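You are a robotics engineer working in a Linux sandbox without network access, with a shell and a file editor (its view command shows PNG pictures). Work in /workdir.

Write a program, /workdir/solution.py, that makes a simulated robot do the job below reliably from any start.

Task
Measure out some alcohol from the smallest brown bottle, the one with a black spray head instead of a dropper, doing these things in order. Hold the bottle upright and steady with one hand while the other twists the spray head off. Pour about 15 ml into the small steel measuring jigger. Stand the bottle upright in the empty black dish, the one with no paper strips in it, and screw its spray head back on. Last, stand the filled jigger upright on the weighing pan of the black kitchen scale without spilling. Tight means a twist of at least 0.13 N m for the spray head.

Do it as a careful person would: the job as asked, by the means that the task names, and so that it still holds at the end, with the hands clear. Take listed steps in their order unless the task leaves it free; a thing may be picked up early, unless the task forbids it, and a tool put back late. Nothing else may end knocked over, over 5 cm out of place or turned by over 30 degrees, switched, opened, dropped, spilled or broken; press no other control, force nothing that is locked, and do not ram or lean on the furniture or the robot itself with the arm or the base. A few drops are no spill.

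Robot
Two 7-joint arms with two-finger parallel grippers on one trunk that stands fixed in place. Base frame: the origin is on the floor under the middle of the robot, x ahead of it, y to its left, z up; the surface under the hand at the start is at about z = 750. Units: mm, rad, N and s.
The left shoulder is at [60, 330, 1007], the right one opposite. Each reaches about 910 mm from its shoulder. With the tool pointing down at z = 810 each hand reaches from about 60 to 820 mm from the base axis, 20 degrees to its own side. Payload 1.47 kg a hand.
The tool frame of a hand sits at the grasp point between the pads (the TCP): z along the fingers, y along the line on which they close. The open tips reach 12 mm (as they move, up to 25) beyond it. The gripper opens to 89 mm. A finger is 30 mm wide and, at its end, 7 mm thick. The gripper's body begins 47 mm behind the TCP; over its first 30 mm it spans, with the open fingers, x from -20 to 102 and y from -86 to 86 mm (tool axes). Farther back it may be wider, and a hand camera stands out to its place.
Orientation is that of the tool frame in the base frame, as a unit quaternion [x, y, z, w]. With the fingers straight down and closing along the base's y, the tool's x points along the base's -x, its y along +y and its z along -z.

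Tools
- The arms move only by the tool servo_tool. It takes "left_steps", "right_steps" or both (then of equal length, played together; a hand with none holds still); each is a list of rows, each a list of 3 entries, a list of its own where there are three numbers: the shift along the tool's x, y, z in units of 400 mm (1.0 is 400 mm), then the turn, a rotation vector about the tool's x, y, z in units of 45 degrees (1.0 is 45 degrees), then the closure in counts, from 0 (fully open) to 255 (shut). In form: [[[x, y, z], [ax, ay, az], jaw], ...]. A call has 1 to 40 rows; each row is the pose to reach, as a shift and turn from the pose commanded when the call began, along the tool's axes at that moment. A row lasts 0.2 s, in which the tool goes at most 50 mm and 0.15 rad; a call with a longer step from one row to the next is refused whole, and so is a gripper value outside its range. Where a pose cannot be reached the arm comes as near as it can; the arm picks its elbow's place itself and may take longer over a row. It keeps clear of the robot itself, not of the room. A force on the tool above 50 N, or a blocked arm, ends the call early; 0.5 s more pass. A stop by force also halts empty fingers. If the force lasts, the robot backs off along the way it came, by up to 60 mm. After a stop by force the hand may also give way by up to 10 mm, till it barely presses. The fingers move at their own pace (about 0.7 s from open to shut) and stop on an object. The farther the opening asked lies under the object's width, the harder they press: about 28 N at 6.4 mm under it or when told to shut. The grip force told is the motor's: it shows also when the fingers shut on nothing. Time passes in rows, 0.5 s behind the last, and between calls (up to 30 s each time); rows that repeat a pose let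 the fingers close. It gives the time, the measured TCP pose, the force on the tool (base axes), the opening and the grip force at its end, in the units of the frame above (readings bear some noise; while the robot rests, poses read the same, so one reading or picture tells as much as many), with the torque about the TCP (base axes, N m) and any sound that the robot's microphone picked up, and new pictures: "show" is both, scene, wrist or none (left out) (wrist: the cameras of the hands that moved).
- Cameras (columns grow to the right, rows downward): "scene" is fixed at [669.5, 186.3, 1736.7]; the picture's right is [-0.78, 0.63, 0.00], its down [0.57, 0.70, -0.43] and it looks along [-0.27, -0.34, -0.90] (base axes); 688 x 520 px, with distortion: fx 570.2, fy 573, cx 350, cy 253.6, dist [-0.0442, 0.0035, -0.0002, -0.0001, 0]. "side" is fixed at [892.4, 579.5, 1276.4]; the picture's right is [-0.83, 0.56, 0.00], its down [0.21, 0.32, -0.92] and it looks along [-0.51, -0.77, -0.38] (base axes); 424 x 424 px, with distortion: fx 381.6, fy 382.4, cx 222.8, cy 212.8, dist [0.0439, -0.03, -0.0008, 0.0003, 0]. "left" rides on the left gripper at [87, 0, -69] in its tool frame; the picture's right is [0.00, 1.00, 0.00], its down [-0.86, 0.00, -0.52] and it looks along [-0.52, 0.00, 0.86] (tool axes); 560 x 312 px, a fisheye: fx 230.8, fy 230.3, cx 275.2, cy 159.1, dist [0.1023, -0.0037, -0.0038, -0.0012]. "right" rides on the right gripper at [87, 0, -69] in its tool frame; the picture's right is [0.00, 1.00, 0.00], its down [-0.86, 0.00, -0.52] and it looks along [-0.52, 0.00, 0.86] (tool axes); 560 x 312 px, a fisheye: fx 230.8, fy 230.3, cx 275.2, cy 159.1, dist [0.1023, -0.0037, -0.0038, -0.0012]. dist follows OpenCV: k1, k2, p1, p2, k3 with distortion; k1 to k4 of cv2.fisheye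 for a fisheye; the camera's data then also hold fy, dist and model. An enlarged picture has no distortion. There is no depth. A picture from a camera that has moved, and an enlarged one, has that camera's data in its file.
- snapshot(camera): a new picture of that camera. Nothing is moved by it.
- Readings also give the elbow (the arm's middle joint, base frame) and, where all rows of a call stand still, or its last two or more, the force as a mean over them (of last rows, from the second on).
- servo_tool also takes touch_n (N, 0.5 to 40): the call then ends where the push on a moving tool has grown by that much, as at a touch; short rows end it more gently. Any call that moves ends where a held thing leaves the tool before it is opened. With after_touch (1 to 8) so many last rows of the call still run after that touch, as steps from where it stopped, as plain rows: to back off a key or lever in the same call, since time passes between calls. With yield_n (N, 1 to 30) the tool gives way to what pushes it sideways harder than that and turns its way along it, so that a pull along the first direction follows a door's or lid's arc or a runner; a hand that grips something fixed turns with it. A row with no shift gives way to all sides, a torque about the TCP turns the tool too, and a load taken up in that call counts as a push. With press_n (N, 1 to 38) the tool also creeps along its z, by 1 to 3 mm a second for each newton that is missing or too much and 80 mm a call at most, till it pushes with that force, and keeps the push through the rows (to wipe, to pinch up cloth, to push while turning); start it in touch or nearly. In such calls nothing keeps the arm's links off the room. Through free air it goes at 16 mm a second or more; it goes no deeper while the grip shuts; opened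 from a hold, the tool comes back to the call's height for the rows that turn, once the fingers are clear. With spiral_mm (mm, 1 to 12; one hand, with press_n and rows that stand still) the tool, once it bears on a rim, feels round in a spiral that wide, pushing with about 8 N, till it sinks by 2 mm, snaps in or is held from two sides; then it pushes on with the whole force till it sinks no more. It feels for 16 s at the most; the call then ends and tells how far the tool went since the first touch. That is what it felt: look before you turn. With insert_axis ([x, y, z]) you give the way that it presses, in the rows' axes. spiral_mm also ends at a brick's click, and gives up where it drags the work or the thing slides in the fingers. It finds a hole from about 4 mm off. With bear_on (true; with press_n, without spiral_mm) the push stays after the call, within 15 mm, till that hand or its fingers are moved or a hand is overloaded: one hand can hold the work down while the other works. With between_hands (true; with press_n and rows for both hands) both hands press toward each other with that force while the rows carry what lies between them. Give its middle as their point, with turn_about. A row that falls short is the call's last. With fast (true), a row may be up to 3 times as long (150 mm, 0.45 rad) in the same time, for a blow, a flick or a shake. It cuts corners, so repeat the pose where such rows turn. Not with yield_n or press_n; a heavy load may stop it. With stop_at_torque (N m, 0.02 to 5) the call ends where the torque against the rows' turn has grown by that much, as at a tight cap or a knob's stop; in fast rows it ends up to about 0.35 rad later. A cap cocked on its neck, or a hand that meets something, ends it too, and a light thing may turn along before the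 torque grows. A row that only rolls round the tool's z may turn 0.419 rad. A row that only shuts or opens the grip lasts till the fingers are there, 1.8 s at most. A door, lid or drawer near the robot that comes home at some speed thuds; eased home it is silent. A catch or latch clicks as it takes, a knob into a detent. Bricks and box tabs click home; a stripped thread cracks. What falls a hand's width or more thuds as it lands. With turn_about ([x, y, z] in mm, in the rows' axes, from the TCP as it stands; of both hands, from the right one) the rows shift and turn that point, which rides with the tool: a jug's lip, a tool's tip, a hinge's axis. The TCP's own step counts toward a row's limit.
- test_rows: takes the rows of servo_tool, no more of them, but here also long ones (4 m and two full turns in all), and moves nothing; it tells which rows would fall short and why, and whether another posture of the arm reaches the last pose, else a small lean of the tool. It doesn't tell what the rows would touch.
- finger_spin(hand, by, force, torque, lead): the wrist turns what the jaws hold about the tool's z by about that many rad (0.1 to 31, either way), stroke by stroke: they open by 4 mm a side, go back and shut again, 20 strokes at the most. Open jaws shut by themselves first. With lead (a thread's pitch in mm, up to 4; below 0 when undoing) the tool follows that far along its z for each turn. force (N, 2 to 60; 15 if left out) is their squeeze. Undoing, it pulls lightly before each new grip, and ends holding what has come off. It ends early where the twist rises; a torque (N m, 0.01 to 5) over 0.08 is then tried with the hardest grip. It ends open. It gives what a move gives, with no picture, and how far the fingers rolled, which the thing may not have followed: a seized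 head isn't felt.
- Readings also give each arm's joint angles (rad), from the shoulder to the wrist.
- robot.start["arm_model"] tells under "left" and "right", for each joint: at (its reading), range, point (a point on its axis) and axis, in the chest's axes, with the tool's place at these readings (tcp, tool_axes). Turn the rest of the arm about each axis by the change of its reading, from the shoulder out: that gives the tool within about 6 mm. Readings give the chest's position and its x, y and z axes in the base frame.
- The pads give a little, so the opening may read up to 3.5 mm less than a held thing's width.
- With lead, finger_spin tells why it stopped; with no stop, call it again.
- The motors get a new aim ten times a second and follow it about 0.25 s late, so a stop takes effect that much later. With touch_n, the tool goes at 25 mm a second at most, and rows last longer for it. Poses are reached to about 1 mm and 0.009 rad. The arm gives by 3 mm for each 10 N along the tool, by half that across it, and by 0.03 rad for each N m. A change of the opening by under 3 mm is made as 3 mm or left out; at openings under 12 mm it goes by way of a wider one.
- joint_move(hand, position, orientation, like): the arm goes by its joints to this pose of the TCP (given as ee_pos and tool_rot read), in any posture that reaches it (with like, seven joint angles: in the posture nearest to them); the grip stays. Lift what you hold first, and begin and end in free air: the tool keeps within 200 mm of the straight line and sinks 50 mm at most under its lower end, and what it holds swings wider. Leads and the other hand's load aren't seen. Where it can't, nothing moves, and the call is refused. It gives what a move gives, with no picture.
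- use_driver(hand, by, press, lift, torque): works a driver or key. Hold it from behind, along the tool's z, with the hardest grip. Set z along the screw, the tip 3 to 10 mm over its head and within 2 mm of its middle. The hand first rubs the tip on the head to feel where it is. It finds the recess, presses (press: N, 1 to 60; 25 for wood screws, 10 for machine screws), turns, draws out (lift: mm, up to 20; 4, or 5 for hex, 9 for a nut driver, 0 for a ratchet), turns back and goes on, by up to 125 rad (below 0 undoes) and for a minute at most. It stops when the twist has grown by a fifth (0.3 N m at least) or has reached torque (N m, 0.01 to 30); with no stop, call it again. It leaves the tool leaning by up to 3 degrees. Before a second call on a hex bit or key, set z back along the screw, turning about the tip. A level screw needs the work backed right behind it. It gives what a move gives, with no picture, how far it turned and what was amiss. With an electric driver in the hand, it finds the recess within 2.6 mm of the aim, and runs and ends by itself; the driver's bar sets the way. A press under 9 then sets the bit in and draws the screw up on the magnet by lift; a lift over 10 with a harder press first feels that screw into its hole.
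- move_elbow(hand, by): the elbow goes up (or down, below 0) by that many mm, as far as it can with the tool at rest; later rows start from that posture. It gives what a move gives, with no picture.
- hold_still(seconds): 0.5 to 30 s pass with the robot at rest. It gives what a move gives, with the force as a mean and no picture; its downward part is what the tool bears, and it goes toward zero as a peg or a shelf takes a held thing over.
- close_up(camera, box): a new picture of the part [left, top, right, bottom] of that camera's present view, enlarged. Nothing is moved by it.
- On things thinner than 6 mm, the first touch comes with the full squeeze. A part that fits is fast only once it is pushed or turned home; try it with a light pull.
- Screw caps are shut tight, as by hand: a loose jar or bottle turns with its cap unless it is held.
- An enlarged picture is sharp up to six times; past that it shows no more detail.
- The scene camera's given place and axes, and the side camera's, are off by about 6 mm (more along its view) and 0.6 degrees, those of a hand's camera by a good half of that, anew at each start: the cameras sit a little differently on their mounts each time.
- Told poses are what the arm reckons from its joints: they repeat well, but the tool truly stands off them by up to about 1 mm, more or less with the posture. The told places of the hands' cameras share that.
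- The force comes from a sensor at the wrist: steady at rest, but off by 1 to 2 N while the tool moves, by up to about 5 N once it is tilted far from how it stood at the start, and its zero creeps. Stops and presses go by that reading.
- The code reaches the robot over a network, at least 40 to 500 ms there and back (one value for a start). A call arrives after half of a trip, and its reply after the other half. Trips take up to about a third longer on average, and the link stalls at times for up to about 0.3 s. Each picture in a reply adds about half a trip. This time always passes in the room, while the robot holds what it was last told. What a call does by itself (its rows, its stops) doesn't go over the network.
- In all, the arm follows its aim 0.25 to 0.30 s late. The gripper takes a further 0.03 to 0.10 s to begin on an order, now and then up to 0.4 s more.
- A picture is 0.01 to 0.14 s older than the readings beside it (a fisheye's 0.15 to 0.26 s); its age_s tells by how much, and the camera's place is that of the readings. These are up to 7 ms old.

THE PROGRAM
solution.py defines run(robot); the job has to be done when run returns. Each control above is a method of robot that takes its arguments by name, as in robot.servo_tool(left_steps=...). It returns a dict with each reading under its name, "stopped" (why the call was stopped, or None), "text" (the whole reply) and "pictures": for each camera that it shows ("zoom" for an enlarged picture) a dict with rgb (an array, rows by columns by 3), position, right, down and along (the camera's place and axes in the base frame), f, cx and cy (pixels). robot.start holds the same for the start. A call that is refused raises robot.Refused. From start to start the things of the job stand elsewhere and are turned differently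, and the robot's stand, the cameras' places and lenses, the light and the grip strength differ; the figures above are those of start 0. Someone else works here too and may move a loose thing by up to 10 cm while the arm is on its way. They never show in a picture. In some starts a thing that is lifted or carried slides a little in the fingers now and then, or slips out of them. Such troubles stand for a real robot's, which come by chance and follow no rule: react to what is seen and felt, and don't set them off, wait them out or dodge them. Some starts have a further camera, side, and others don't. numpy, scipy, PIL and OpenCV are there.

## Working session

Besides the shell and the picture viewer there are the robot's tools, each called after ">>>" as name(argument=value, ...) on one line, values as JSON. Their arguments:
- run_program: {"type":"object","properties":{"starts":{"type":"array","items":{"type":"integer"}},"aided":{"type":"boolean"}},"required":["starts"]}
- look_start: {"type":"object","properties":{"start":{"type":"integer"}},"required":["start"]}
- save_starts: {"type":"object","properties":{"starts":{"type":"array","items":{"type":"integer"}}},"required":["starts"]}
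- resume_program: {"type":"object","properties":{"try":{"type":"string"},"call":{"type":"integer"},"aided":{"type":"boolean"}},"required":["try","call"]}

Start 0 reads:
t: 0.0
left_ee_pos: [384.0, 73.1, 1158.9]
left_tool_rot: [0.001, 1.0, -0.002, -0.001]
left_ft_force: [0.0, 0.0, 0.0]
left_wrist_torque: [0.0, 0.0, 0.0]
left_opening: 88.8
left_gripper_force: 0.0
left_joint angles: [0.77, -0.175, -0.087, 1.674, -0.012, 1.641, -2.461]
left_elbow: [64.1, 333.1, 1305.0]
right_ee_pos: [370.9, -277.0, 1092.0]
right_tool_rot: [0.001, 1.0, -0.001, 0.001]
right_ft_force: [0.0, 0.0, 0.0]
right_wrist_torque: [0.0, 0.0, 0.0]
right_opening: 88.8
right_gripper_force: 0.0
right_joint angles: [1.267, -0.815, -0.682, 2.154, -0.482, 1.665, -2.431]
right_elbow: [35.8, -517.0, 1238.1]
chest position: [-0.0, 0.1, 1007.1]
chest axes: [[1.0, -0.0002, 0.0], [0.0002, 1.0, 0.0], [0.0, 0.0, 1.0]]
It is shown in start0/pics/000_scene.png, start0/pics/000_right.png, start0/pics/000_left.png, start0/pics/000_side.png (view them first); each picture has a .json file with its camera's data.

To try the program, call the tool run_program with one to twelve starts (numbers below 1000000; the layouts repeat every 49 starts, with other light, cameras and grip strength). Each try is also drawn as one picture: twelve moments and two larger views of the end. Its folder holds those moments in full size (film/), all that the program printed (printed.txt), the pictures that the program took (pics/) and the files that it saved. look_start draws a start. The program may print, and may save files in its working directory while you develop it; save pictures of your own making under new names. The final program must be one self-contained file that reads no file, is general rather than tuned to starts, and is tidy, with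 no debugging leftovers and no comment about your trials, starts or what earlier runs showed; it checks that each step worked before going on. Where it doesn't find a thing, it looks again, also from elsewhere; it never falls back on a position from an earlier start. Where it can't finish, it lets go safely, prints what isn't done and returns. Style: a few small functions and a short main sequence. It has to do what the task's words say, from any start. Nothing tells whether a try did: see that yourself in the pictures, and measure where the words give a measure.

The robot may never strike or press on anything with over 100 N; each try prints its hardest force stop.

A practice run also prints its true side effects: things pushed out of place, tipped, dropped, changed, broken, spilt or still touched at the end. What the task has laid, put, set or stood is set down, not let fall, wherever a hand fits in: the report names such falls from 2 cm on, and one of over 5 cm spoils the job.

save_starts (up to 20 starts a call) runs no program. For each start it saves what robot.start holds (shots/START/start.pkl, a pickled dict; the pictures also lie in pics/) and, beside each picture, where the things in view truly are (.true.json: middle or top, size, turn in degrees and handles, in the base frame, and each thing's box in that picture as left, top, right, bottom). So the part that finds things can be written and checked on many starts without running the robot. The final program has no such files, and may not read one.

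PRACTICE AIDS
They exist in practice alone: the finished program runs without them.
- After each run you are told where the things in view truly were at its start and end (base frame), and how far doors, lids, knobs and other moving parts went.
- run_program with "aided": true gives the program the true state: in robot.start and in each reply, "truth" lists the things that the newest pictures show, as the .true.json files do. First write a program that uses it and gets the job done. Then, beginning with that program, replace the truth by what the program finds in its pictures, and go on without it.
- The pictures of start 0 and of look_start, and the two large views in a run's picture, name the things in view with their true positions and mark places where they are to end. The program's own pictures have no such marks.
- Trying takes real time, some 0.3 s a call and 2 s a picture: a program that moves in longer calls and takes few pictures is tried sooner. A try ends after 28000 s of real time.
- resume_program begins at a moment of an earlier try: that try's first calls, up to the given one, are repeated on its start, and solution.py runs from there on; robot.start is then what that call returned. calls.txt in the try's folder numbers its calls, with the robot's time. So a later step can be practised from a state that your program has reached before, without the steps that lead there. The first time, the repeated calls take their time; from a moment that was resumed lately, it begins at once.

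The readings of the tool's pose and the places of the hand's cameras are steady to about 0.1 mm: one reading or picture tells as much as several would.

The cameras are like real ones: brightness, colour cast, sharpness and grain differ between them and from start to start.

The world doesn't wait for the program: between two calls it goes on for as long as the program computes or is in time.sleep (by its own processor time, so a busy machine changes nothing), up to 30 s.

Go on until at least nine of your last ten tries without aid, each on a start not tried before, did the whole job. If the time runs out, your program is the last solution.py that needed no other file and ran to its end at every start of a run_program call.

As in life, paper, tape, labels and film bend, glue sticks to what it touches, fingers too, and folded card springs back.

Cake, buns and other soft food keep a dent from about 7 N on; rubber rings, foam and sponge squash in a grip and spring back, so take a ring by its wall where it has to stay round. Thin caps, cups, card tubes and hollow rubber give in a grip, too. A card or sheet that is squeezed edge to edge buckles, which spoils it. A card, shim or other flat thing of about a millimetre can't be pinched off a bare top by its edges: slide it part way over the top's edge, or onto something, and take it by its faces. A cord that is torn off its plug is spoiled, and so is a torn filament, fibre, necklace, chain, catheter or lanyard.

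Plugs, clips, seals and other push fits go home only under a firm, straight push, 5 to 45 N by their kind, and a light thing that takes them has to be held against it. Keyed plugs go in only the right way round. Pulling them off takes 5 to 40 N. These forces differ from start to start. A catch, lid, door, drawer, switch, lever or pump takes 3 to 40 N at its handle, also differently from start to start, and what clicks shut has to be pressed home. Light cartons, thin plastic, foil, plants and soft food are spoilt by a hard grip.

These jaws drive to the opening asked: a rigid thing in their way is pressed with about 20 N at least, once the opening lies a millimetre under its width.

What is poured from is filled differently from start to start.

```bash
cd /workdir; ls -laR . | head -60; cat start0/pics/*.json; nproc; free -g; python3 -c "import cv2, scipy, numpy; print(cv2.__version__, scipy.__version__, numpy.__version__)"; python3 --version; pip list 2>/dev/null
```

```text
.:
total 16
drwxr-xr-x  4 agent agent 4096 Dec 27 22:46 .
drwxr-xr-x 22 root  root  4096 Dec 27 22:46 ..
drwxr-xr-x  2 agent agent 4096 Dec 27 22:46 pics
drwxr-xr-x  3 agent agent 4096 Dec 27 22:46 start0

./pics:
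total 8
drwxr-xr-x 2 agent agent 4096 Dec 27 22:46 .
drwxr-xr-x 4 agent agent 4096 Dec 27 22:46 ..

./start0:
total 12
drwxr-xr-x 3 agent agent 4096 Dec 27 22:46 .
drwxr-xr-x 4 agent agent 4096 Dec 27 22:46 ..
drwxr-xr-x 2 agent agent 4096 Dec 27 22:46 pics

./start0/pics:
total 1408
drwxr-xr-x 2 agent agent   4096 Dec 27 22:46 .
drwxr-xr-x 3 agent agent   4096 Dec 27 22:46 ..
-rw-r--r-- 1 agent agent    272 Jan  1  1970 000_left.json
-rw-r--r-- 1 agent agent 268606 Jan  1  1970 000_left.png
-rw-r--r-- 1 agent agent    274 Jan  1  1970 000_right.json
-rw-r--r-- 1 agent agent 279886 Jan  1  1970 000_right.png
-rw-r--r-- 1 agent agent    276 Jan  1  1970 000_scene.json
-rw-r--r-- 1 agent agent 564567 Jan  1  1970 000_scene.png
-rw-r--r-- 1 agent agent    273 Jan  1  1970 000_side.json
-rw-r--r-- 1 agent agent 295723 Jan  1  1970 000_side.png
{"position": [297.4, 73.5, 1228.5], "right": [0.0023, 1.0, -0.0025], "down": [0.8574, -0.0006, 0.5146], "along": [0.5146, -0.0034, -0.8575], "f": 230.8, "cx": 275.2, "cy": 159.1, "fy": 230.3, "dist": [0.1023, -0.0037, -0.0038, -0.0012], "model": "fisheye", "age_s": 0.213}{"position": [283.9, -277.0, 1161.1], "right": [0.0022, 1.0, -0.0011], "down": [0.8559, -0.0014, 0.5171], "along": [0.5171, -0.0022, -0.8559], "f": 230.8, "cx": 275.2, "cy": 159.1, "fy": 230.3, "dist": [0.1023, -0.0037, -0.0038, -0.0012], "model": "fisheye", "age_s": 0.229}{"position": [669.5, 186.3, 1736.7], "right": [-0.7781, 0.6281, 0.0], "down": [0.5668, 0.7021, -0.4311], "along": [-0.2708, -0.3354, -0.9023], "f": 570.2, "cx": 350.0, "cy": 253.6, "fy": 573.0, "dist": [-0.0442, 0.0035, -0.0002, -0.0001, 0], "model": "radial", "age_s": 0.117}{"position": [892.4, 579.5, 1276.4], "right": [-0.8306, 0.5569, 0.0], "down": [0.2131, 0.3178, -0.9239], "along": [-0.5145, -0.7674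, -0.3826], "f": 381.6, "cx": 222.8, "cy": 212.8, "fy": 382.4, "dist": [0.0439, -0.03, -0.0008, 0.0003, 0], "model": "radial", "age_s": 0.114}2
               total        used        free      shared  buff/cache   available
Mem:               3           0           3           0           0           3
Swap:              0           0           0
4.12.0 1.16.1 2.3.5
Python 3.13.15
```

View /workdir/start0/pics/000_scene.png

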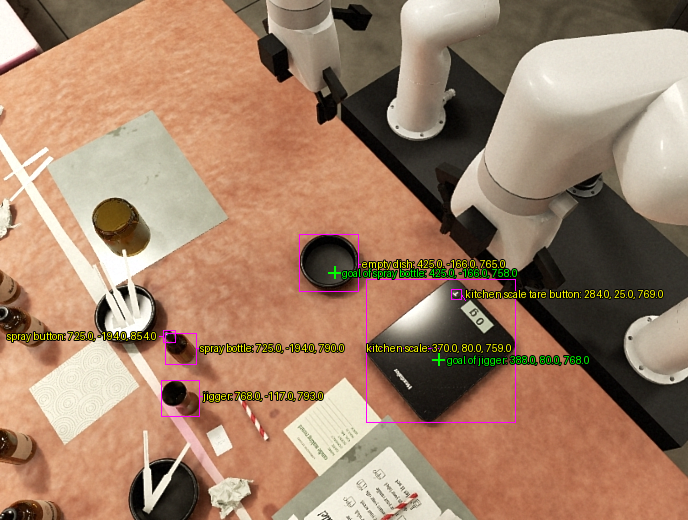

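View /workdir/start0/pics/000_right.png

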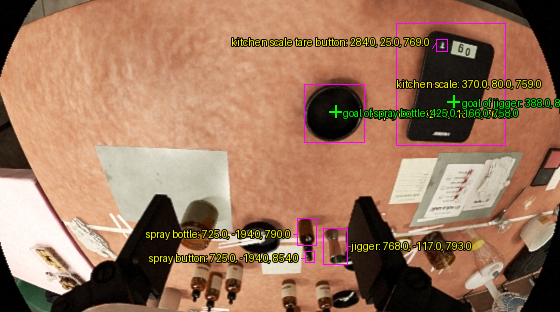

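View /workdir/start0/pics/000_left.png

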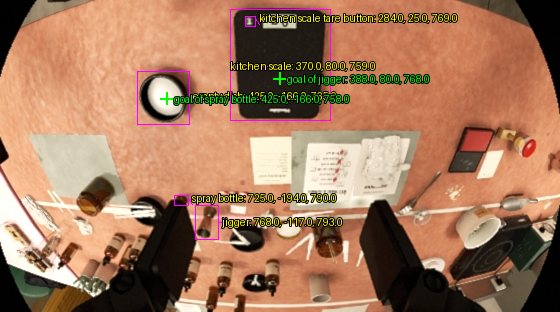

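View /workdir/start0/pics/000_side.png

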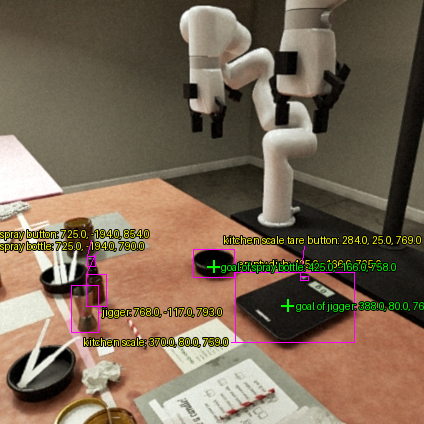

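>>> save_starts(starts=[0,1,2,3,4,5,6,7,8,9,10,11,12,13,14,15,16,17,18,19])

```text
shots/0: start.pkl, pics/000_scene.true.json, pics/000_right.true.json, pics/000_left.true.json, pics/000_side.true.json
shots/1: start.pkl, pics/000_scene.true.json, pics/000_right.true.json, pics/000_left.true.json, pics/000_side.true.json
shots/2: start.pkl, pics/000_scene.true.json, pics/000_right.true.json, pics/000_left.true.json, pics/000_side.true.json
shots/3: start.pkl, pics/000_scene.true.json, pics/000_right.true.json, pics/000_left.true.json, pics/000_side.true.json
shots/4: start.pkl, pics/000_scene.true.json, pics/000_right.true.json, pics/000_left.true.json, pics/000_side.true.json
shots/5: start.pkl, pics/000_scene.true.json, pics/000_right.true.json, pics/000_left.true.json, pics/000_side.true.json
shots/6: start.pkl, pics/000_scene.true.json, pics/000_right.true.json, pics/000_left.true.json, pics/000_side.true.json
shots/7: start.pkl, pics/000_scene.true.json, pics/000_right.true.json, pics/000_left.true.json, pics/000_side.true.json
shots/8: start.pkl, pics/000_scene.true.json, pics/000_right.true.json, pics/000_left.true.json, pics/000_side.true.json
shots/9: start.pkl, pics/000_scene.true.json, pics/000_right.true.json, pics/000_left.true.json, pics/000_side.true.json
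shots/10: start.pkl, pics/000_scene.true.json, pics/000_right.true.json, pics/000_left.true.json, pics/000_side.true.json
shots/11: start.pkl, pics/000_scene.true.json, pics/000_right.true.json, pics/000_left.true.json, pics/000_side.true.json
shots/12: start.pkl, pics/000_scene.true.json, pics/000_right.true.json, pics/000_left.true.json, pics/000_side.true.json
shots/13: start.pkl, pics/000_scene.true.json, pics/000_right.true.json, pics/000_left.true.json, pics/000_side.true.json
shots/14: start.pkl, pics/000_scene.true.json, pics/000_right.true.json, pics/000_left.true.json, pics/000_side.true.json
shots/15: start.pkl, pics/000_scene.true.json, pics/000_right.true.json, pics/000_left.true.json, pics/000_side.true.json
shots/16: start.pkl, pics/000_scene.true.json, pics/000_right.true.json, pics/000_left.true.json, pics/000_side.true.json
shots/17: start.pkl, pics/000_scene.true.json, pics/000_right.true.json, pics/000_left.true.json, pics/000_side.true.json
shots/18: start.pkl, pics/000_scene.true.json, pics/000_right.true.json, pics/000_left.true.json, pics/000_side.true.json
shots/19: start.pkl, pics/000_scene.true.json, pics/000_right.true.json, pics/000_left.true.json, pics/000_side.true.json
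```

```bash
cd /workdir; ls shots/0 shots/0/pics; cat shots/0/pics/000_scene.true.json; echo; python3 - <<'E'
import pickle, numpy as np
d=pickle.load(open('shots/0/start.pkl','rb'))
for k,v in d.items():
    if k=='pictures':
        for c,p in v.items():
            print(c,{a:(b.shape if hasattr(b,'shape') and a=='rgb' else b) for a,b in p.items()})
    else: print(k,':',v)
E
```

```text
shots/0:
pics
start.pkl

shots/0/pics:
000_left.json
000_left.png
000_left.true.json
000_right.json
000_right.png
000_right.true.json
000_scene.json
000_scene.png
000_scene.true.json
000_side.json
000_side.png
000_side.true.json
{"time_s": 0.0, "things": [{"name": "spray bottle", "centre": [725.0, -194.0, 790.0], "size": [38.0, 38.0, 80.0], "yaw": -50.0, "tilt": 0, "foot_top_z": [750.0, 830.0], "box": [165, 333, 196, 364]}, {"name": "jigger", "centre": [768.0, -117.0, 793.0], "size": [40.0, 40.0, 85.0], "yaw": 130.0, "tilt": 0, "foot_top_z": [750.0, 835.0], "box": [161, 380, 199, 416]}, {"name": "empty dish", "centre": [425.0, -166.0, 765.0], "size": [103.0, 103.0, 30.0], "yaw": -12.0, "tilt": 0, "foot_top_z": [750.0, 780.0], "box": [299, 234, 358, 291]}, {"name": "kitchen scale pan", "top": [388.0, 80.0, 768.0], "size": [146.0, 140.0], "yaw": -90.0}, {"name": "kitchen scale", "centre": [370.0, 80.0, 759.0], "size": [170.0, 220.0, 18.0], "yaw": -90.0, "tilt": 0, "foot_top_z": [750.0, 768.0], "box": [366, 279, 515, 422]}, {"name": "kitchen scale tare button", "centre": [284.0, 25.0, 769.0], "handles": [[284.0, 25.0, 771.0]], "moves": "slides", "axis": [0.0, 0.0, -1.0], "now": -0.0, "shut_open": [0.0, 2.0], "box": [451, 289, 461, 299]}, {"name": "spray button", "centre": [725.0, -194.0, 854.0], "moves": "slides", "axis": [0.0, 0.0, -1.0], "now": -0.0, "shut_open": [0.0, 4.0], "box": [163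, 330, 175, 342]}]}
stopped : None
text : t: 0.0
left_ee_pos: [384.0, 73.1, 1158.9]
left_tool_rot: [0.001, 1.0, -0.002, -0.001]
left_ft_force: [0.0, 0.0, 0.0]
left_wrist_torque: [0.0, 0.0, 0.0]
left_opening: 88.8
left_gripper_force: 0.0
left_joint angles: [0.77, -0.175, -0.087, 1.674, -0.012, 1.641, -2.461]
left_elbow: [64.1, 333.1, 1305.0]
right_ee_pos: [370.9, -277.0, 1092.0]
right_tool_rot: [0.001, 1.0, -0.001, 0.001]
right_ft_force: [0.0, 0.0, 0.0]
right_wrist_torque: [0.0, 0.0, 0.0]
right_opening: 88.8
right_gripper_force: 0.0
right_joint angles: [1.267, -0.815, -0.682, 2.154, -0.482, 1.665, -2.431]
right_elbow: [35.8, -517.0, 1238.1]
chest position: [-0.0, 0.1, 1007.1]
chest axes: [[1.0, -0.0002, 0.0], [0.0002, 1.0, 0.0], [0.0, 0.0, 1.0]]
t : 0.0
left_ee_pos : [384.0, 73.1, 1158.9]
left_tool_rot : [0.001, 1.0, -0.002, -0.001]
left_ft_force : [0.0, 0.0, 0.0]
left_wrist_torque : [0.0, 0.0, 0.0]
left_opening : 88.8
left_gripper_force : 0.0
left_joint angles : [0.77, -0.175, -0.087, 1.674, -0.012, 1.641, -2.461]
left_elbow : [64.1, 333.1, 1305.0]
right_ee_pos : [370.9, -277.0, 1092.0]
right_tool_rot : [0.001, 1.0, -0.001, 0.001]
right_ft_force : [0.0, 0.0, 0.0]
right_wrist_torque : [0.0, 0.0, 0.0]
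right_opening : 88.8
right_gripper_force : 0.0
right_joint angles : [1.267, -0.815, -0.682, 2.154, -0.482, 1.665, -2.431]
right_elbow : [35.8, -517.0, 1238.1]
chest position : [-0.0, 0.1, 1007.1]
chest axes : [[1.0, -0.0002, 0.0], [0.0002, 1.0, 0.0], [0.0, 0.0, 1.0]]
scene {'position': array([ 669.5,  186.3, 1736.7]), 'right': array([-0.7781,  0.6281,  0.    ]), 'down': array([ 0.5668,  0.7021, -0.4311]), 'along': array([-0.2708, -0.3354, -0.9023]), 'f': 570.2, 'cx': 350.0, 'cy': 253.6, 'fy': 573.0, 'dist': array([-0.0442,  0.0035, -0.0002, -0.0001,  0.    ]), 'model': 'radial', 'age_s': 0.117, 'rgb': (520, 688, 3)}
right {'position': array([ 283.9, -277. , 1161.1]), 'right': array([ 0.0022,  1.    , -0.0011]), 'down': array([ 0.8559, -0.0014,  0.5171]), 'along': array([ 0.5171, -0.0022, -0.8559]), 'f': 230.8, 'cx': 275.2, 'cy': 159.1, 'fy': 230.3, 'dist': array([ 0.1023, -0.0037, -0.0038, -0.0012]), 'model': 'fisheye', 'age_s': 0.229, 'rgb': (312, 560, 3)}
left {'position': array([ 297.4,   73.5, 1228.5]), 'right': array([ 0.0023,  1.    , -0.0025]), 'down': array([ 8.574e-01, -6.000e-04,  5.146e-01]), 'along': array([ 0.5146, -0.0034, -0.8575]), 'f': 230.8, 'cx': 275.2, 'cy': 159.1, 'fy': 230.3, 'dist': array([ 0.1023, -0.0037, -0.0038, -0.0012]), 'model': 'fisheye', 'age_s': 0.213, 'rgb': (312, 560, 3)}
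side {'position': array([ 892.4,  579.5, 1276.4]), 'right': array([-0.8306,  0.5569,  0.    ]), 'down': array([ 0.2131,  0.3178, -0.9239]), 'along': array([-0.5145, -0.7674, -0.3826]), 'f': 381.6, 'cx': 222.8, 'cy': 212.8, 'fy': 382.4, 'dist': array([ 0.0439, -0.03  , -0.0008,  0.0003,  0.    ]), 'model': 'radial', 'age_s': 0.114, 'rgb': (424, 424, 3)}
arm_model : {'left': {'at': [0.76952, -0.17418, -0.08779, 1.67429, -0.01169, 1.64061, -2.46091], 'range': [[-3.05433, 3.05433], [-2.02458, 2.05949], [-3.05433, 3.05433], [-0.05236, 3.15905], [-3.05433, 3.05433], [-1.65806, 3.10669], [-3.05433, 3.05433]], 'point': [[60.0, 330.0, 0.0], [60.0, 330.0, 0.0], [23.5, 365.3, 288.6], [63.7, 332.8, 297.6], [325.5, 121.8, 398.9], [325.5, 121.8, 398.9], [384.3, 73.6, 301.9]], 'axis': [[0.0, 0.0, -1.0], [0.6958, 0.7182, 0.0], [0.1244, -0.1205, -0.9849], [0.6311, 0.7756, -0.0152], [-0.7744, 0.6288, -0.07], [0.6305, 0.7762, -0.0035], [0.0021, 0.0028, 1.0]], 'slides': [False, False, False, False, False, False, False], 'tcp': [384.0, 73.2, 152.1], 'tool_axes': [[-1.0, 0.0015, 0.0021], [0.0015, 1.0, -0.0028], [-0.0021, -0.0028, -1.0]]}, 'right': {'at': [1.26676, -0.81542, -0.68242, 2.15304, -0.48084, 1.66592, -2.43072], 'range': [[-3.05433, 3.05433], [-2.02458, 2.05949], [-3.05433, 3.05433], [-0.05236, 3.15905], [-3.05433, 3.05433], [-1.65806, 3.10669], [-3.05433, 3.05433]], 'point': [[60.0, -330.0, 0.0], [60.0, -330.0, 0.0], [-3.9, -533.5, 200.9], [36.1, -516.8, 230.5], [313.2, -326.1, 331.5], [313.2, -326.1, 331.5], [370.9, -276.7, 234.5]], 'axis': [[0.0, 0.0, 1.0], [-0.9541, 0.2993, 0.0], [-0.2179, -0.6946, 0.6856], [-0.6111, 0.6448, 0.4591], [0.7554, 0.6483, 0.0949], [-0.6512, 0.7589, -0.0016], [0.001, -0.0012, -1.0]], 'slides': [False, False, False, False, False, False, False], 'tcp':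 [371.1, -276.9, 84.7], 'tool_axes': [[-1.0, 0.0017, -0.001], [0.0017, 1.0, -0.0012], [0.001, -0.0012, -1.0]]}}
```

>>> save_starts(starts=[20,21,22,23,24,25,26,27,28,29,30,31,32,33,34,35,36,37,38,39])

```text
shots/20: start.pkl, pics/000_scene.true.json, pics/000_right.true.json, pics/000_left.true.json, pics/000_side.true.json
shots/21: start.pkl, pics/000_scene.true.json, pics/000_right.true.json, pics/000_left.true.json, pics/000_side.true.json
shots/22: start.pkl, pics/000_scene.true.json, pics/000_right.true.json, pics/000_left.true.json, pics/000_side.true.json
shots/23: start.pkl, pics/000_scene.true.json, pics/000_right.true.json, pics/000_left.true.json, pics/000_side.true.json
shots/24: start.pkl, pics/000_scene.true.json, pics/000_right.true.json, pics/000_left.true.json, pics/000_side.true.json
shots/25: start.pkl, pics/000_scene.true.json, pics/000_right.true.json, pics/000_left.true.json, pics/000_side.true.json
shots/26: start.pkl, pics/000_scene.true.json, pics/000_right.true.json, pics/000_left.true.json, pics/000_side.true.json
shots/27: start.pkl, pics/000_scene.true.json, pics/000_right.true.json, pics/000_left.true.json, pics/000_side.true.json
shots/28: start.pkl, pics/000_scene.true.json, pics/000_right.true.json, pics/000_left.true.json, pics/000_side.true.json
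shots/29: start.pkl, pics/000_scene.true.json, pics/000_right.true.json, pics/000_left.true.json, pics/000_side.true.json
shots/30: start.pkl, pics/000_scene.true.json, pics/000_right.true.json, pics/000_left.true.json, pics/000_side.true.json
shots/31: start.pkl, pics/000_scene.true.json, pics/000_right.true.json, pics/000_left.true.json, pics/000_side.true.json
shots/32: start.pkl, pics/000_scene.true.json, pics/000_right.true.json, pics/000_left.true.json, pics/000_side.true.json
shots/33: start.pkl, pics/000_scene.true.json, pics/000_right.true.json, pics/000_left.true.json, pics/000_side.true.json
shots/34: start.pkl, pics/000_scene.true.json, pics/000_right.true.json, pics/000_left.true.json, pics/000_side.true.json
shots/35: start.pkl, pics/000_scene.true.json, pics/000_right.true.json, pics/000_left.true.json, pics/000_side.true.json
shots/36: start.pkl, pics/000_scene.true.json, pics/000_right.true.json, pics/000_left.true.json, pics/000_side.true.json
shots/37: start.pkl, pics/000_scene.true.json, pics/000_right.true.json, pics/000_left.true.json, pics/000_side.true.json
shots/38: start.pkl, pics/000_scene.true.json, pics/000_right.true.json, pics/000_left.true.json, pics/000_side.true.json
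shots/39: start.pkl, pics/000_scene.true.json, pics/000_right.true.json, pics/000_left.true.json, pics/000_side.true.json
```

```bash
cd /workdir; python3 - <<'E'
import pickle, numpy as np, json, glob, os
for s in range(40):
    d=pickle.load(open(f'shots/{s}/start.pkl','rb'))
    T={}
    for f in glob.glob(f'shots/{s}/pics/*.true.json'):
        for t in json.load(open(f))['things']: T[t['name']]=t
    def g(n,k='centre'):
        return [int(x) for x in T[n][k]] if n in T else None
    print(s,'B',g('spray bottle'),g('spray bottle','size'),'J',g('jigger'),g('jigger','size'),'D',g('empty dish'),g('empty dish','size'),'S',g('kitchen scale'),g('kitchen scale','size'),T['kitchen scale']['yaw'], 'btn',g('spray button')[2] if g('spray button') else None, len(d['pictures']), [n for n in T if n not in ('spray bottle','jigger','empty dish','kitchen scale','kitchen scale pan','kitchen scale tare button','spray button')])
for s in range(40):
    d=pickle.load(open(f'shots/{s}/start.pkl','rb'))
    print(s,d['left_ee_pos'],d['right_ee_pos'],d['chest position'],d['pictures']['scene']['position'],d['pictures']['scene']['f'],d['pictures']['scene']['rgb'].shape,d['pictures']['left']['rgb'].shape,d['pictures']['left']['f'])
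E
```

```text
0 B [725, -194, 790] [38, 38, 80] J [768, -117, 793] [40, 40, 85] D [425, -166, 765] [103, 103, 30] S [370, 80, 759] [170, 220, 18] -90.0 btn 854 4 []
1 B [775, -144, 790] [38, 38, 80] J [773, 98, 793] [40, 40, 85] D [465, -346, 765] [103, 103, 30] S [420, 130, 759] [170, 220, 18] -90.0 btn None 4 []
2 B [725, -144, 790] [38, 38, 80] J [723, 97, 793] [40, 40, 85] D [260, -138, 765] [103, 103, 30] S [370, 130, 759] [170, 220, 18] -90.0 btn None 4 ['record card', 'paper straw']
3 B [775, -94, 790] [38, 38, 80] J [851, -11, 793] [40, 40, 85] D [390, -209, 765] [103, 103, 30] S [420, 180, 759] [170, 220, 18] -90.0 btn None 4 ['record card']
4 B [725, -94, 790] [38, 38, 80] J [721, -33, 793] [40, 40, 85] D [393, -8, 765] [103, 103, 30] S [370, 180, 759] [170, 220, 18] -90.0 btn None 4 []
5 B [725, -194, 790] [38, 38, 80] J [707, 58, 793] [40, 40, 85] D [315, -119, 765] [103, 103, 30] S [370, 80, 759] [170, 220, 18] -90.0 btn 854 4 ['spray head', 'record card', 'paper straw']
6 B [775, -144, 790] [38, 38, 80] J [801, -62, 793] [40, 40, 85] D [396, -191, 765] [103, 103, 30] S [420, 130, 759] [170, 220, 18] -90.0 btn None 4 []
7 B [725, -94, 790] [38, 38, 80] J [746, -11, 793] [40, 40, 85] D [406, -218, 765] [103, 103, 30] S [370, 180, 759] [170, 220, 18] -90.0 btn None 4 ['record card']
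8 B [725, -144, 790] [38, 38, 80] J [780, -57, 793] [40, 40, 85] D [331, -86, 765] [103, 103, 30] S [370, 130, 759] [170, 220, 18] -90.0 btn None 4 ['record card']
9 B [725, -144, 790] [38, 38, 80] J [706, 121, 793] [40, 40, 85] D [321, -231, 765] [103, 103, 30] S [370, 130, 759] [170, 220, 18] -90.0 btn None 4 ['record card', 'paper straw']
10 B [725, -144, 790] [38, 38, 80] J [723, 98, 793] [40, 40, 85] D [448, -125, 765] [103, 103, 30] S [370, 130, 759] [170, 220, 18] -90.0 btn None 4 ['record card']
11 B [725, -94, 790] [38, 38, 80] J [723, 147, 793] [40, 40, 85] D [279, -245, 765] [103, 103, 30] S [370, 180, 759] [170, 220, 18] -90.0 btn 854 4 ['record card', 'paper straw', 'instruction card', 'scent menu', 'spray head', 'metal sheet', 'candle jar', 'used glove']
12 B [725, -94, 790] [38, 38, 80] J [723, 147, 793] [40, 40, 85] D [274, -96, 765] [103, 103, 30] S [370, 180, 759] [170, 220, 18] -90.0 btn 854 4 ['spray head', 'candle jar', 'scent strip']
13 B [725, -144, 790] [38, 38, 80] J [720, 130, 793] [40, 40, 85] D [318, -256, 765] [103, 103, 30] S [370, 130, 759] [170, 220, 18] -90.0 btn None 4 ['record card']
14 B [725, -94, 790] [38, 38, 80] J [721, 164, 793] [40, 40, 85] D [297, 16, 765] [103, 103, 30] S [370, 180, 759] [170, 220, 18] -90.0 btn None 4 []
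15 B [725, -144, 790] [38, 38, 80] J [720, 125, 793] [40, 40, 85] D [375, -123, 765] [103, 103, 30] S [370, 130, 759] [170, 220, 18] -90.0 btn 854 4 ['spray head']
16 B [725, -94, 790] [38, 38, 80] J [723, 147, 793] [40, 40, 85] D [336, -74, 765] [103, 103, 30] S [370, 180, 759] [170, 220, 18] -90.0 btn None 4 []
17 B [725, -44, 790] [38, 38, 80] J [720, 222, 793] [40, 40, 85] D [319, -225, 765] [103, 103, 30] S [370, 230, 759] [170, 220, 18] -90.0 btn None 4 ['record card']
18 B [725, -94, 790] [38, 38, 80] J [723, 147, 793] [40, 40, 85] D [365, -169, 765] [103, 103, 30] S [370, 180, 759] [170, 220, 18] -90.0 btn None 4 ['record card']
19 B [725, -44, 790] [38, 38, 80] J [755, 65, 793] [40, 40, 85] D [253, -188, 765] [103, 103, 30] S [370, 230, 759] [170, 220, 18] -90.0 btn None 4 ['record card']
20 B [725, -194, 790] [38, 38, 80] J [714, 67, 793] [40, 40, 85] D [406, -265, 765] [103, 103, 30] S [370, 80, 759] [170, 220, 18] -90.0 btn None 4 ['record card', 'paper straw', 'instruction card', 'scent menu']
21 B [725, -44, 790] [38, 38, 80] J [929, 229, 793] [40, 40, 85] D [275, 37, 765] [103, 103, 30] S [370, 230, 759] [170, 220, 18] -90.0 btn None 4 []
22 B [725, -94, 790] [38, 38, 80] J [748, 3, 793] [40, 40, 85] D [367, -5, 765] [103, 103, 30] S [370, 180, 759] [170, 220, 18] -90.0 btn None 4 []
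23 B [775, -94, 790] [38, 38, 80] J [802, 19, 793] [40, 40, 85] D [499, -121, 765] [103, 103, 30] S [420, 180, 759] [170, 220, 18] -90.0 btn None 4 []
24 B [775, -144, 790] [38, 38, 80] J [773, 97, 793] [40, 40, 85] D [448, -267, 765] [103, 103, 30] S [420, 130, 759] [170, 220, 18] -90.0 btn 854 4 ['spray head']
25 B [725, -194, 790] [38, 38, 80] J [723, 47, 793] [40, 40, 85] D [365, -298, 765] [103, 103, 30] S [370, 80, 759] [170, 220, 18] -90.0 btn None 4 ['record card', 'paper straw', 'instruction card', 'scent menu', 'metal sheet']
26 B [725, -144, 790] [38, 38, 80] J [714, 127, 793] [40, 40, 85] D [342, -396, 765] [103, 103, 30] S [370, 130, 759] [170, 220, 18] -90.0 btn 854 4 ['spray head', 'candle jar', 'scent strip', 'record card']
27 B [725, -94, 790] [38, 38, 80] J [714, 154, 793] [40, 40, 85] D [346, -199, 765] [103, 103, 30] S [370, 180, 759] [170, 220, 18] -90.0 btn 854 4 ['record card', 'spray head', 'candle jar', 'scent strip']
28 B [725, -94, 790] [38, 38, 80] J [753, -7, 793] [40, 40, 85] D [370, -304, 765] [103, 103, 30] S [370, 180, 759] [170, 220, 18] -90.0 btn 854 4 ['record card']
29 B [725, -94, 790] [38, 38, 80] J [729, 183, 793] [40, 40, 85] D [352, -126, 765] [103, 103, 30] S [370, 180, 759] [170, 220, 18] -90.0 btn None 4 ['record card']
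30 B [775, -144, 790] [38, 38, 80] J [773, 97, 793] [40, 40, 85] D [457, -263, 765] [103, 103, 30] S [420, 130, 759] [170, 220, 18] -90.0 btn None 4 []
31 B [725, -94, 790] [38, 38, 80] J [785, -6, 793] [40, 40, 85] D [387, -197, 765] [103, 103, 30] S [370, 180, 759] [170, 220, 18] -90.0 btn 854 4 ['spray head', 'record card', 'candle jar', 'scent strip']
32 B [725, -144, 790] [38, 38, 80] J [713, 137, 793] [40, 40, 85] D [449, -238, 765] [103, 103, 30] S [370, 130, 759] [170, 220, 18] -90.0 btn 854 4 ['record card', 'paper straw', 'instruction card', 'scent menu']
33 B [725, -194, 790] [38, 38, 80] J [701, 66, 793] [40, 40, 85] D [251, -135, 765] [103, 103, 30] S [370, 80, 759] [170, 220, 18] -90.0 btn None 4 ['record card', 'paper straw', 'instruction card', 'scent menu']
34 B [725, -44, 790] [38, 38, 80] J [723, 197, 793] [40, 40, 85] D [421, -218, 765] [103, 103, 30] S [370, 230, 759] [170, 220, 18] -90.0 btn 854 4 []
35 B [725, -194, 790] [38, 38, 80] J [787, -105, 793] [40, 40, 85] D [339, -313, 765] [103, 103, 30] S [370, 80, 759] [170, 220, 18] -90.0 btn 854 4 ['spray head']
36 B [725, -144, 790] [38, 38, 80] J [723, 98, 793] [40, 40, 85] D [317, -275, 765] [103, 103, 30] S [370, 130, 759] [170, 220, 18] -90.0 btn None 4 ['record card']
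37 B [725, -44, 790] [38, 38, 80] J [928, 232, 793] [40, 40, 85] D [299, 20, 765] [103, 103, 30] S [370, 230, 759] [170, 220, 18] -90.0 btn None 4 ['record card', 'paper straw', 'instruction card', 'scent menu', 'metal sheet']
38 B [725, -144, 790] [38, 38, 80] J [711, 126, 793] [40, 40, 85] D [238, -113, 765] [103, 103, 30] S [370, 130, 759] [170, 220, 18] -90.0 btn None 4 ['record card', 'paper straw', 'instruction card']
39 B [775, -144, 790] [38, 38, 80] J [803, -36, 793] [40, 40, 85] D [310, -160, 765] [103, 103, 30] S [420, 130, 759] [170, 220, 18] -90.0 btn None 4 []
0 [384.0, 73.1, 1158.9] [370.9, -277.0, 1092.0] [-0.0, 0.1, 1007.1] [ 669.5  186.3 1736.7] 570.2 (520, 688, 3) (312, 560, 3) 230.8
1 [376.7, 107.1, 1113.0] [347.4, -180.7, 1103.4] [0.1, -0.0, 1007.1] [ 357.2 -282.  1796.2] 455.2 (520, 688, 3) (312, 560, 3) 230.8
2 [373.0, 118.7, 1089.5] [354.2, -168.1, 1121.6] [-0.1, 0.1, 1007.1] [ 451.4   10.8 1847.6] 402.6 (520, 688, 3) (312, 560, 3) 230.8
3 [368.4, 132.6, 1078.5] [355.8, -161.4, 1126.6] [0.1, -0.1, 1007.0] [ 762.6  185.2 1772.4] 513.5 (520, 688, 3) (312, 560, 3) 230.8
4 [355.1, 166.1, 1145.0] [349.2, -177.3, 1173.1] [0.2, -0.0, 1006.9] [ 497.7  -53.9 1784.7] 518.2 (520, 688, 3) (312, 560, 3) 230.8
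5 [375.7, 109.4, 1115.3] [414.0, -208.2, 1068.8] [0.1, 0.2, 1006.9] [ 472.  -195.  1818.3] 574.4 (520, 688, 3) (312, 560, 3) 230.8
6 [378.2, 102.9, 1148.4] [323.6, -219.5, 1161.5] [0.3, -0.1, 1006.9] [ 661.   249.  1733.5] 557.9 (520, 688, 3) (312, 560, 3) 230.8
7 [358.8, 157.3, 1115.3] [336.4, -200.2, 1125.9] [-0.0, -0.0, 1007.0] [ 524.4  278.  1743.2] 593.5 (520, 688, 3) (312, 560, 3) 230.8
8 [371.0, 123.1, 1108.1] [350.6, -174.0, 1154.2] [0.0, 0.0, 1007.3] [ 636.4  207.6 1778.2] 637.5 (520, 688, 3) (312, 560, 3) 230.8
9 [356.7, 162.1, 1099.9] [334.9, -202.3, 1126.6] [0.0, -0.1, 1007.0] [ 598.    65.2 1790.4] 440.4 (520, 688, 3) (312, 560, 3) 230.8
10 [369.7, 128.6, 1131.8] [345.1, -184.6, 1159.6] [-0.1, -0.0, 1007.0] [ 580.6  176.8 1769.8] 672.2 (520, 688, 3) (312, 560, 3) 230.8
11 [425.3, 183.4, 1067.4] [411.9, -210.4, 1082.7] [0.0, 0.0, 1007.0] [ 293.6  -34.8 2195.4] 554.3 (520, 688, 3) (312, 560, 3) 230.8
12 [370.9, 125.1, 1154.3] [415.5, -204.0, 1070.6] [0.0, 0.1, 1006.9] [ 109.2 -103.8 1780. ] 402.8 (520, 688, 3) (312, 560, 3) 230.8
13 [358.5, 157.9, 1120.6] [338.7, -195.3, 1130.0] [-0.1, -0.0, 1007.0] [ 587.8   69.5 1811.2] 428.3 (520, 688, 3) (312, 560, 3) 230.8
14 [337.7, 198.0, 1126.5] [363.2, -146.8, 1172.4] [0.0, 0.0, 1007.2] [ 556.1  322.3 1779.7] 578.6 (520, 688, 3) (312, 560, 3) 230.8
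15 [350.9, 173.3, 1159.8] [404.2, -225.6, 1094.1] [0.2, -0.1, 1007.1] [ 682.  136. 1749.] 560.6 (520, 688, 3) (312, 560, 3) 230.8
16 [346.1, 183.4, 1138.6] [351.9, -170.4, 1117.5] [-0.1, 0.0, 1007.2] [ 656.9  250.  1754.3] 607.7 (520, 688, 3) (312, 560, 3) 230.8
17 [362.3, 148.8, 1094.2] [367.9, -133.7, 1167.7] [-0.1, 0.1, 1007.0] [ 366.1  161.7 1836. ] 486.8 (520, 688, 3) (312, 560, 3) 230.8
18 [356.5, 162.0, 1095.7] [354.4, -167.8, 1135.8] [0.1, -0.0, 1007.0] [ 593.1  265.  1745.3] 623.3 (520, 688, 3) (312, 560, 3) 230.8
19 [343.1, 188.0, 1115.6] [348.8, -178.2, 1107.1] [-0.2, 0.1, 1007.0] [ 472.1   80.3 1859.2] 405.3 (520, 688, 3) (312, 560, 3) 230.8
20 [373.8, 117.5, 1093.5] [325.2, -217.5, 1138.4] [0.2, 0.2, 1006.9] [ 609.3   59.5 1764.9] 564.8 (520, 688, 3) (312, 560, 3) 230.8
21 [344.0, 188.0, 1167.7] [385.4, -563.9, 1090.8] [-0.0, -0.1, 1007.1] [ 988.2 -264.2 2276. ] 659.5 (520, 688, 3) (312, 560, 3) 230.8
22 [357.3, 160.5, 1166.1] [349.3, -177.0, 1112.2] [0.0, -0.1, 1007.0] [ 552.9 -224.1 1743.4] 598.9 (520, 688, 3) (312, 560, 3) 230.8
23 [373.1, 118.2, 1163.2] [347.0, -181.2, 1173.6] [-0.1, 0.2, 1007.0] [ 496.9  103.2 1779.8] 528.1 (520, 688, 3) (312, 560, 3) 230.8
24 [367.1, 136.5, 1142.7] [413.7, -207.2, 1066.6] [0.2, -0.1, 1007.2] [ 732.8   90.5 1753.9] 492.3 (520, 688, 3) (312, 560, 3) 230.8
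25 [383.6, 78.4, 1068.4] [317.4, -230.3, 1151.5] [-0.1, 0.0, 1006.9] [ 459.4 -285.7 1782.9] 626.8 (520, 688, 3) (312, 560, 3) 230.8
26 [364.4, 143.0, 1120.9] [446.0, -246.4, 1092.4] [-0.1, 0.2, 1007.0] [ 179.5    3.3 1817.7] 456.8 (520, 688, 3) (312, 560, 3) 230.8
27 [371.7, 123.2, 1088.5] [408.4, -217.5, 1080.3] [0.0, 0.0, 1007.0] [ 527.6  105.7 1798.4] 601.2 (520, 688, 3) (312, 560, 3) 230.8
28 [364.7, 143.0, 1108.3] [355.9, -162.9, 1090.9] [-0.1, 0.1, 1006.8] [ 494.  -331.6 1785.5] 508.6 (520, 688, 3) (312, 560, 3) 230.8
29 [356.9, 161.1, 1115.8] [353.4, -168.2, 1128.3] [0.0, 0.1, 1006.9] [ 708.6  235.7 2116.3] 672.2 (520, 688, 3) (312, 560, 3) 230.8
30 [378.7, 99.2, 1175.0] [332.8, -206.7, 1139.4] [-0.0, 0.1, 1006.8] [ 642.8  107.5 1771.8] 629.8 (520, 688, 3) (312, 560, 3) 230.8
31 [364.2, 145.4, 1092.8] [427.5, -177.4, 1067.6] [-0.1, -0.1, 1007.0] [ 480.1  306.4 2122.2] 672.2 (520, 688, 3) (312, 560, 3) 230.8
32 [379.2, 98.8, 1074.7] [349.2, -177.5, 1098.9] [-0.1, -0.1, 1007.1] [ 546.6  206.9 1761.7] 672.2 (520, 688, 3) (312, 560, 3) 230.8
33 [381.5, 87.8, 1080.6] [341.7, -190.4, 1173.8] [0.0, -0.0, 1006.9] [ 130.4   75.7 2182.8] 640.0 (520, 688, 3) (312, 560, 3) 230.8
34 [345.7, 183.5, 1160.2] [377.0, -106.4, 1118.8] [-0.0, 0.0, 1007.0] [ 525.   219.8 1784.9] 580.2 (520, 688, 3) (312, 560, 3) 230.8
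35 [377.5, 104.0, 1158.4] [381.0, -262.6, 1085.1] [-0.1, 0.1, 1007.0] [ 296.9  -75.2 1804.6] 359.2 (520, 688, 3) (312, 560, 3) 230.8
36 [368.2, 134.0, 1110.1] [347.3, -179.8, 1161.0] [0.1, -0.2, 1006.8] [ 406.7 -413.5 1760.1] 536.4 (520, 688, 3) (312, 560, 3) 230.8
37 [404.7, 224.1, 1074.5] [384.6, -76.2, 1160.6] [-0.1, 0.1, 1007.0] [ 196.5   78.6 1859. ] 371.3 (520, 688, 3) (312, 560, 3) 230.8
38 [356.6, 162.5, 1089.6] [352.8, -170.1, 1156.1] [0.1, 0.0, 1006.9] [ 169.1   18.6 1845.8] 425.0 (520, 688, 3) (312, 560, 3) 230.8
39 [377.9, 103.5, 1149.2] [325.1, -216.8, 1156.1] [-0.1, 0.1, 1007.2] [ 719.8  116.7 1781.8] 593.3 (520, 688, 3) (312, 560, 3) 230.8
```

```bash
cd /workdir; mkdir -p v; python3 - <<'E'
import pickle, numpy as np, cv2
for k in range(0,40,6):
    ims=[]
    for s in range(k,min(k+6,40)):
        d=pickle.load(open(f'shots/{s}/start.pkl','rb'))
        im=cv2.resize(d['pictures']['scene']['rgb'],(688,520))[:,:,::-1].copy()
        cv2.putText(im,str(s),(10,30),0,1,(0,255,0),2)
        ims.append(im)
    while len(ims)<6: ims.append(ims[-1]*0)
    cv2.imwrite(f'v/m{k}.jpg',np.vstack([np.hstack(ims[:3]),np.hstack(ims[3:])]))
E
```

```text
(no output)
```

View /workdir/v/m0.jpg

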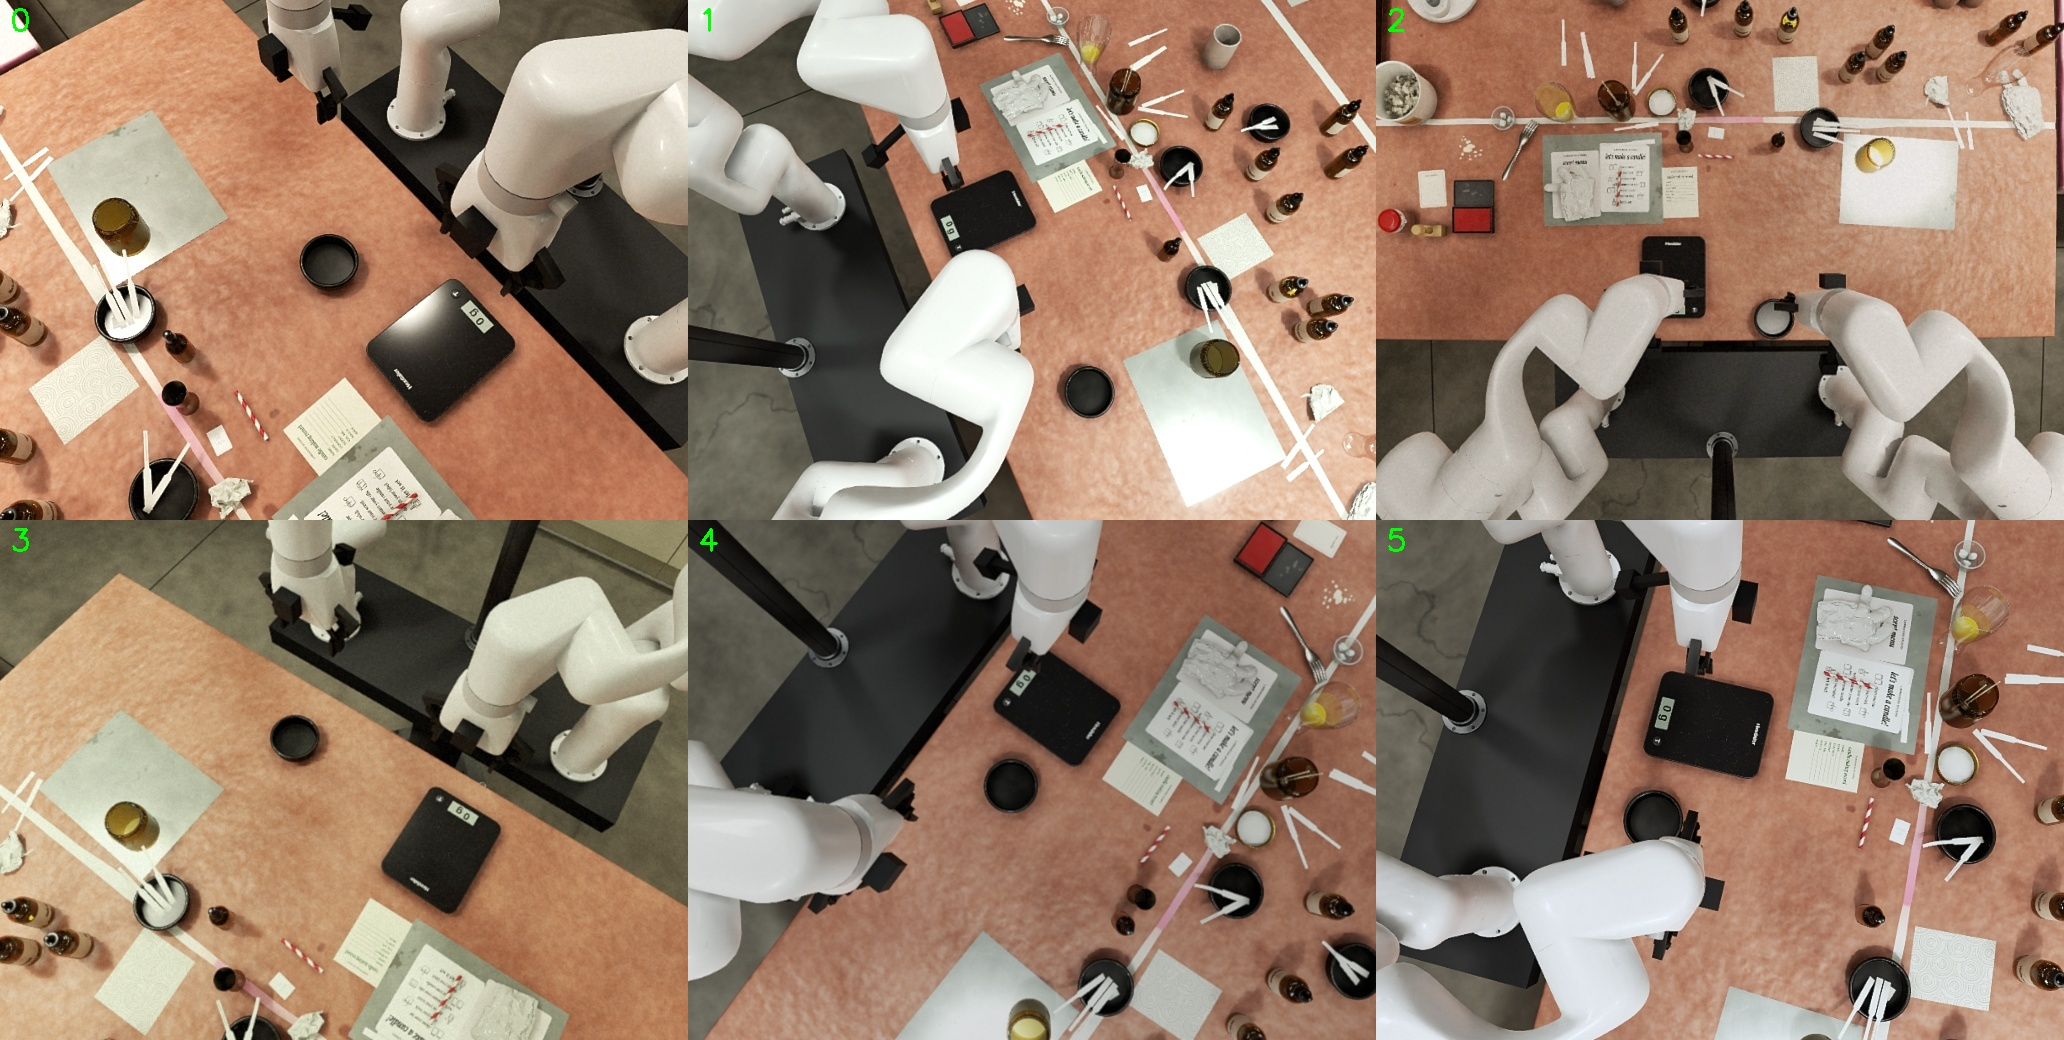

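```bash
cd /workdir; cat > solution.py <<'E'
import numpy as np, cv2, json, pickle
def proj(p, X):
    R=np.array([p['right'],p['down'],p['along']]); c=R@(np.array(X,float)-p['position'])
    K=np.array([[p['f'],0,p['cx']],[0,p.get('fy',p['f']),p['cy']],[0,0,1]])
    if p.get('model')=='fisheye':
        return cv2.fisheye.projectPoints(c.reshape(1,1,3),np.zeros(3),np.zeros(3),K,np.array(p['dist'],float))[0].ravel()
    return cv2.projectPoints(c.reshape(1,1,3),np.zeros(3),np.zeros(3),K,np.array(p.get('dist',[0,0,0,0,0]),float))[0].ravel()
def run(robot):
    print(robot.start.keys())
    print(json.dumps(robot.start['truth']))
    T={t['name']:t for t in robot.start['truth']}
    for cam in ('side','right','scene'):
        p=robot.start['pictures'][cam]
        for n,h in (('spray bottle',40),('jigger',35),('kitchen scale',70)):
            c=np.array(T[n]['centre']); c[2]+=10
            u,v=proj(p,c)
            r=robot.close_up(camera=cam,box=[int(u-h),int(v-h),int(u+h),int(v+h)])
            z=r['pictures']['zoom']
            print(cam,n,{k:(v if k!='rgb' else v.shape) for k,v in z.items()}, r['text'])
    r=robot.hold_still(seconds=2); print(r['text'])
    r=robot.hold_still(seconds=10); print(r['text']); print(r.keys()); print(r['left_ft_force'])
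E
```

```text
(no output)
```

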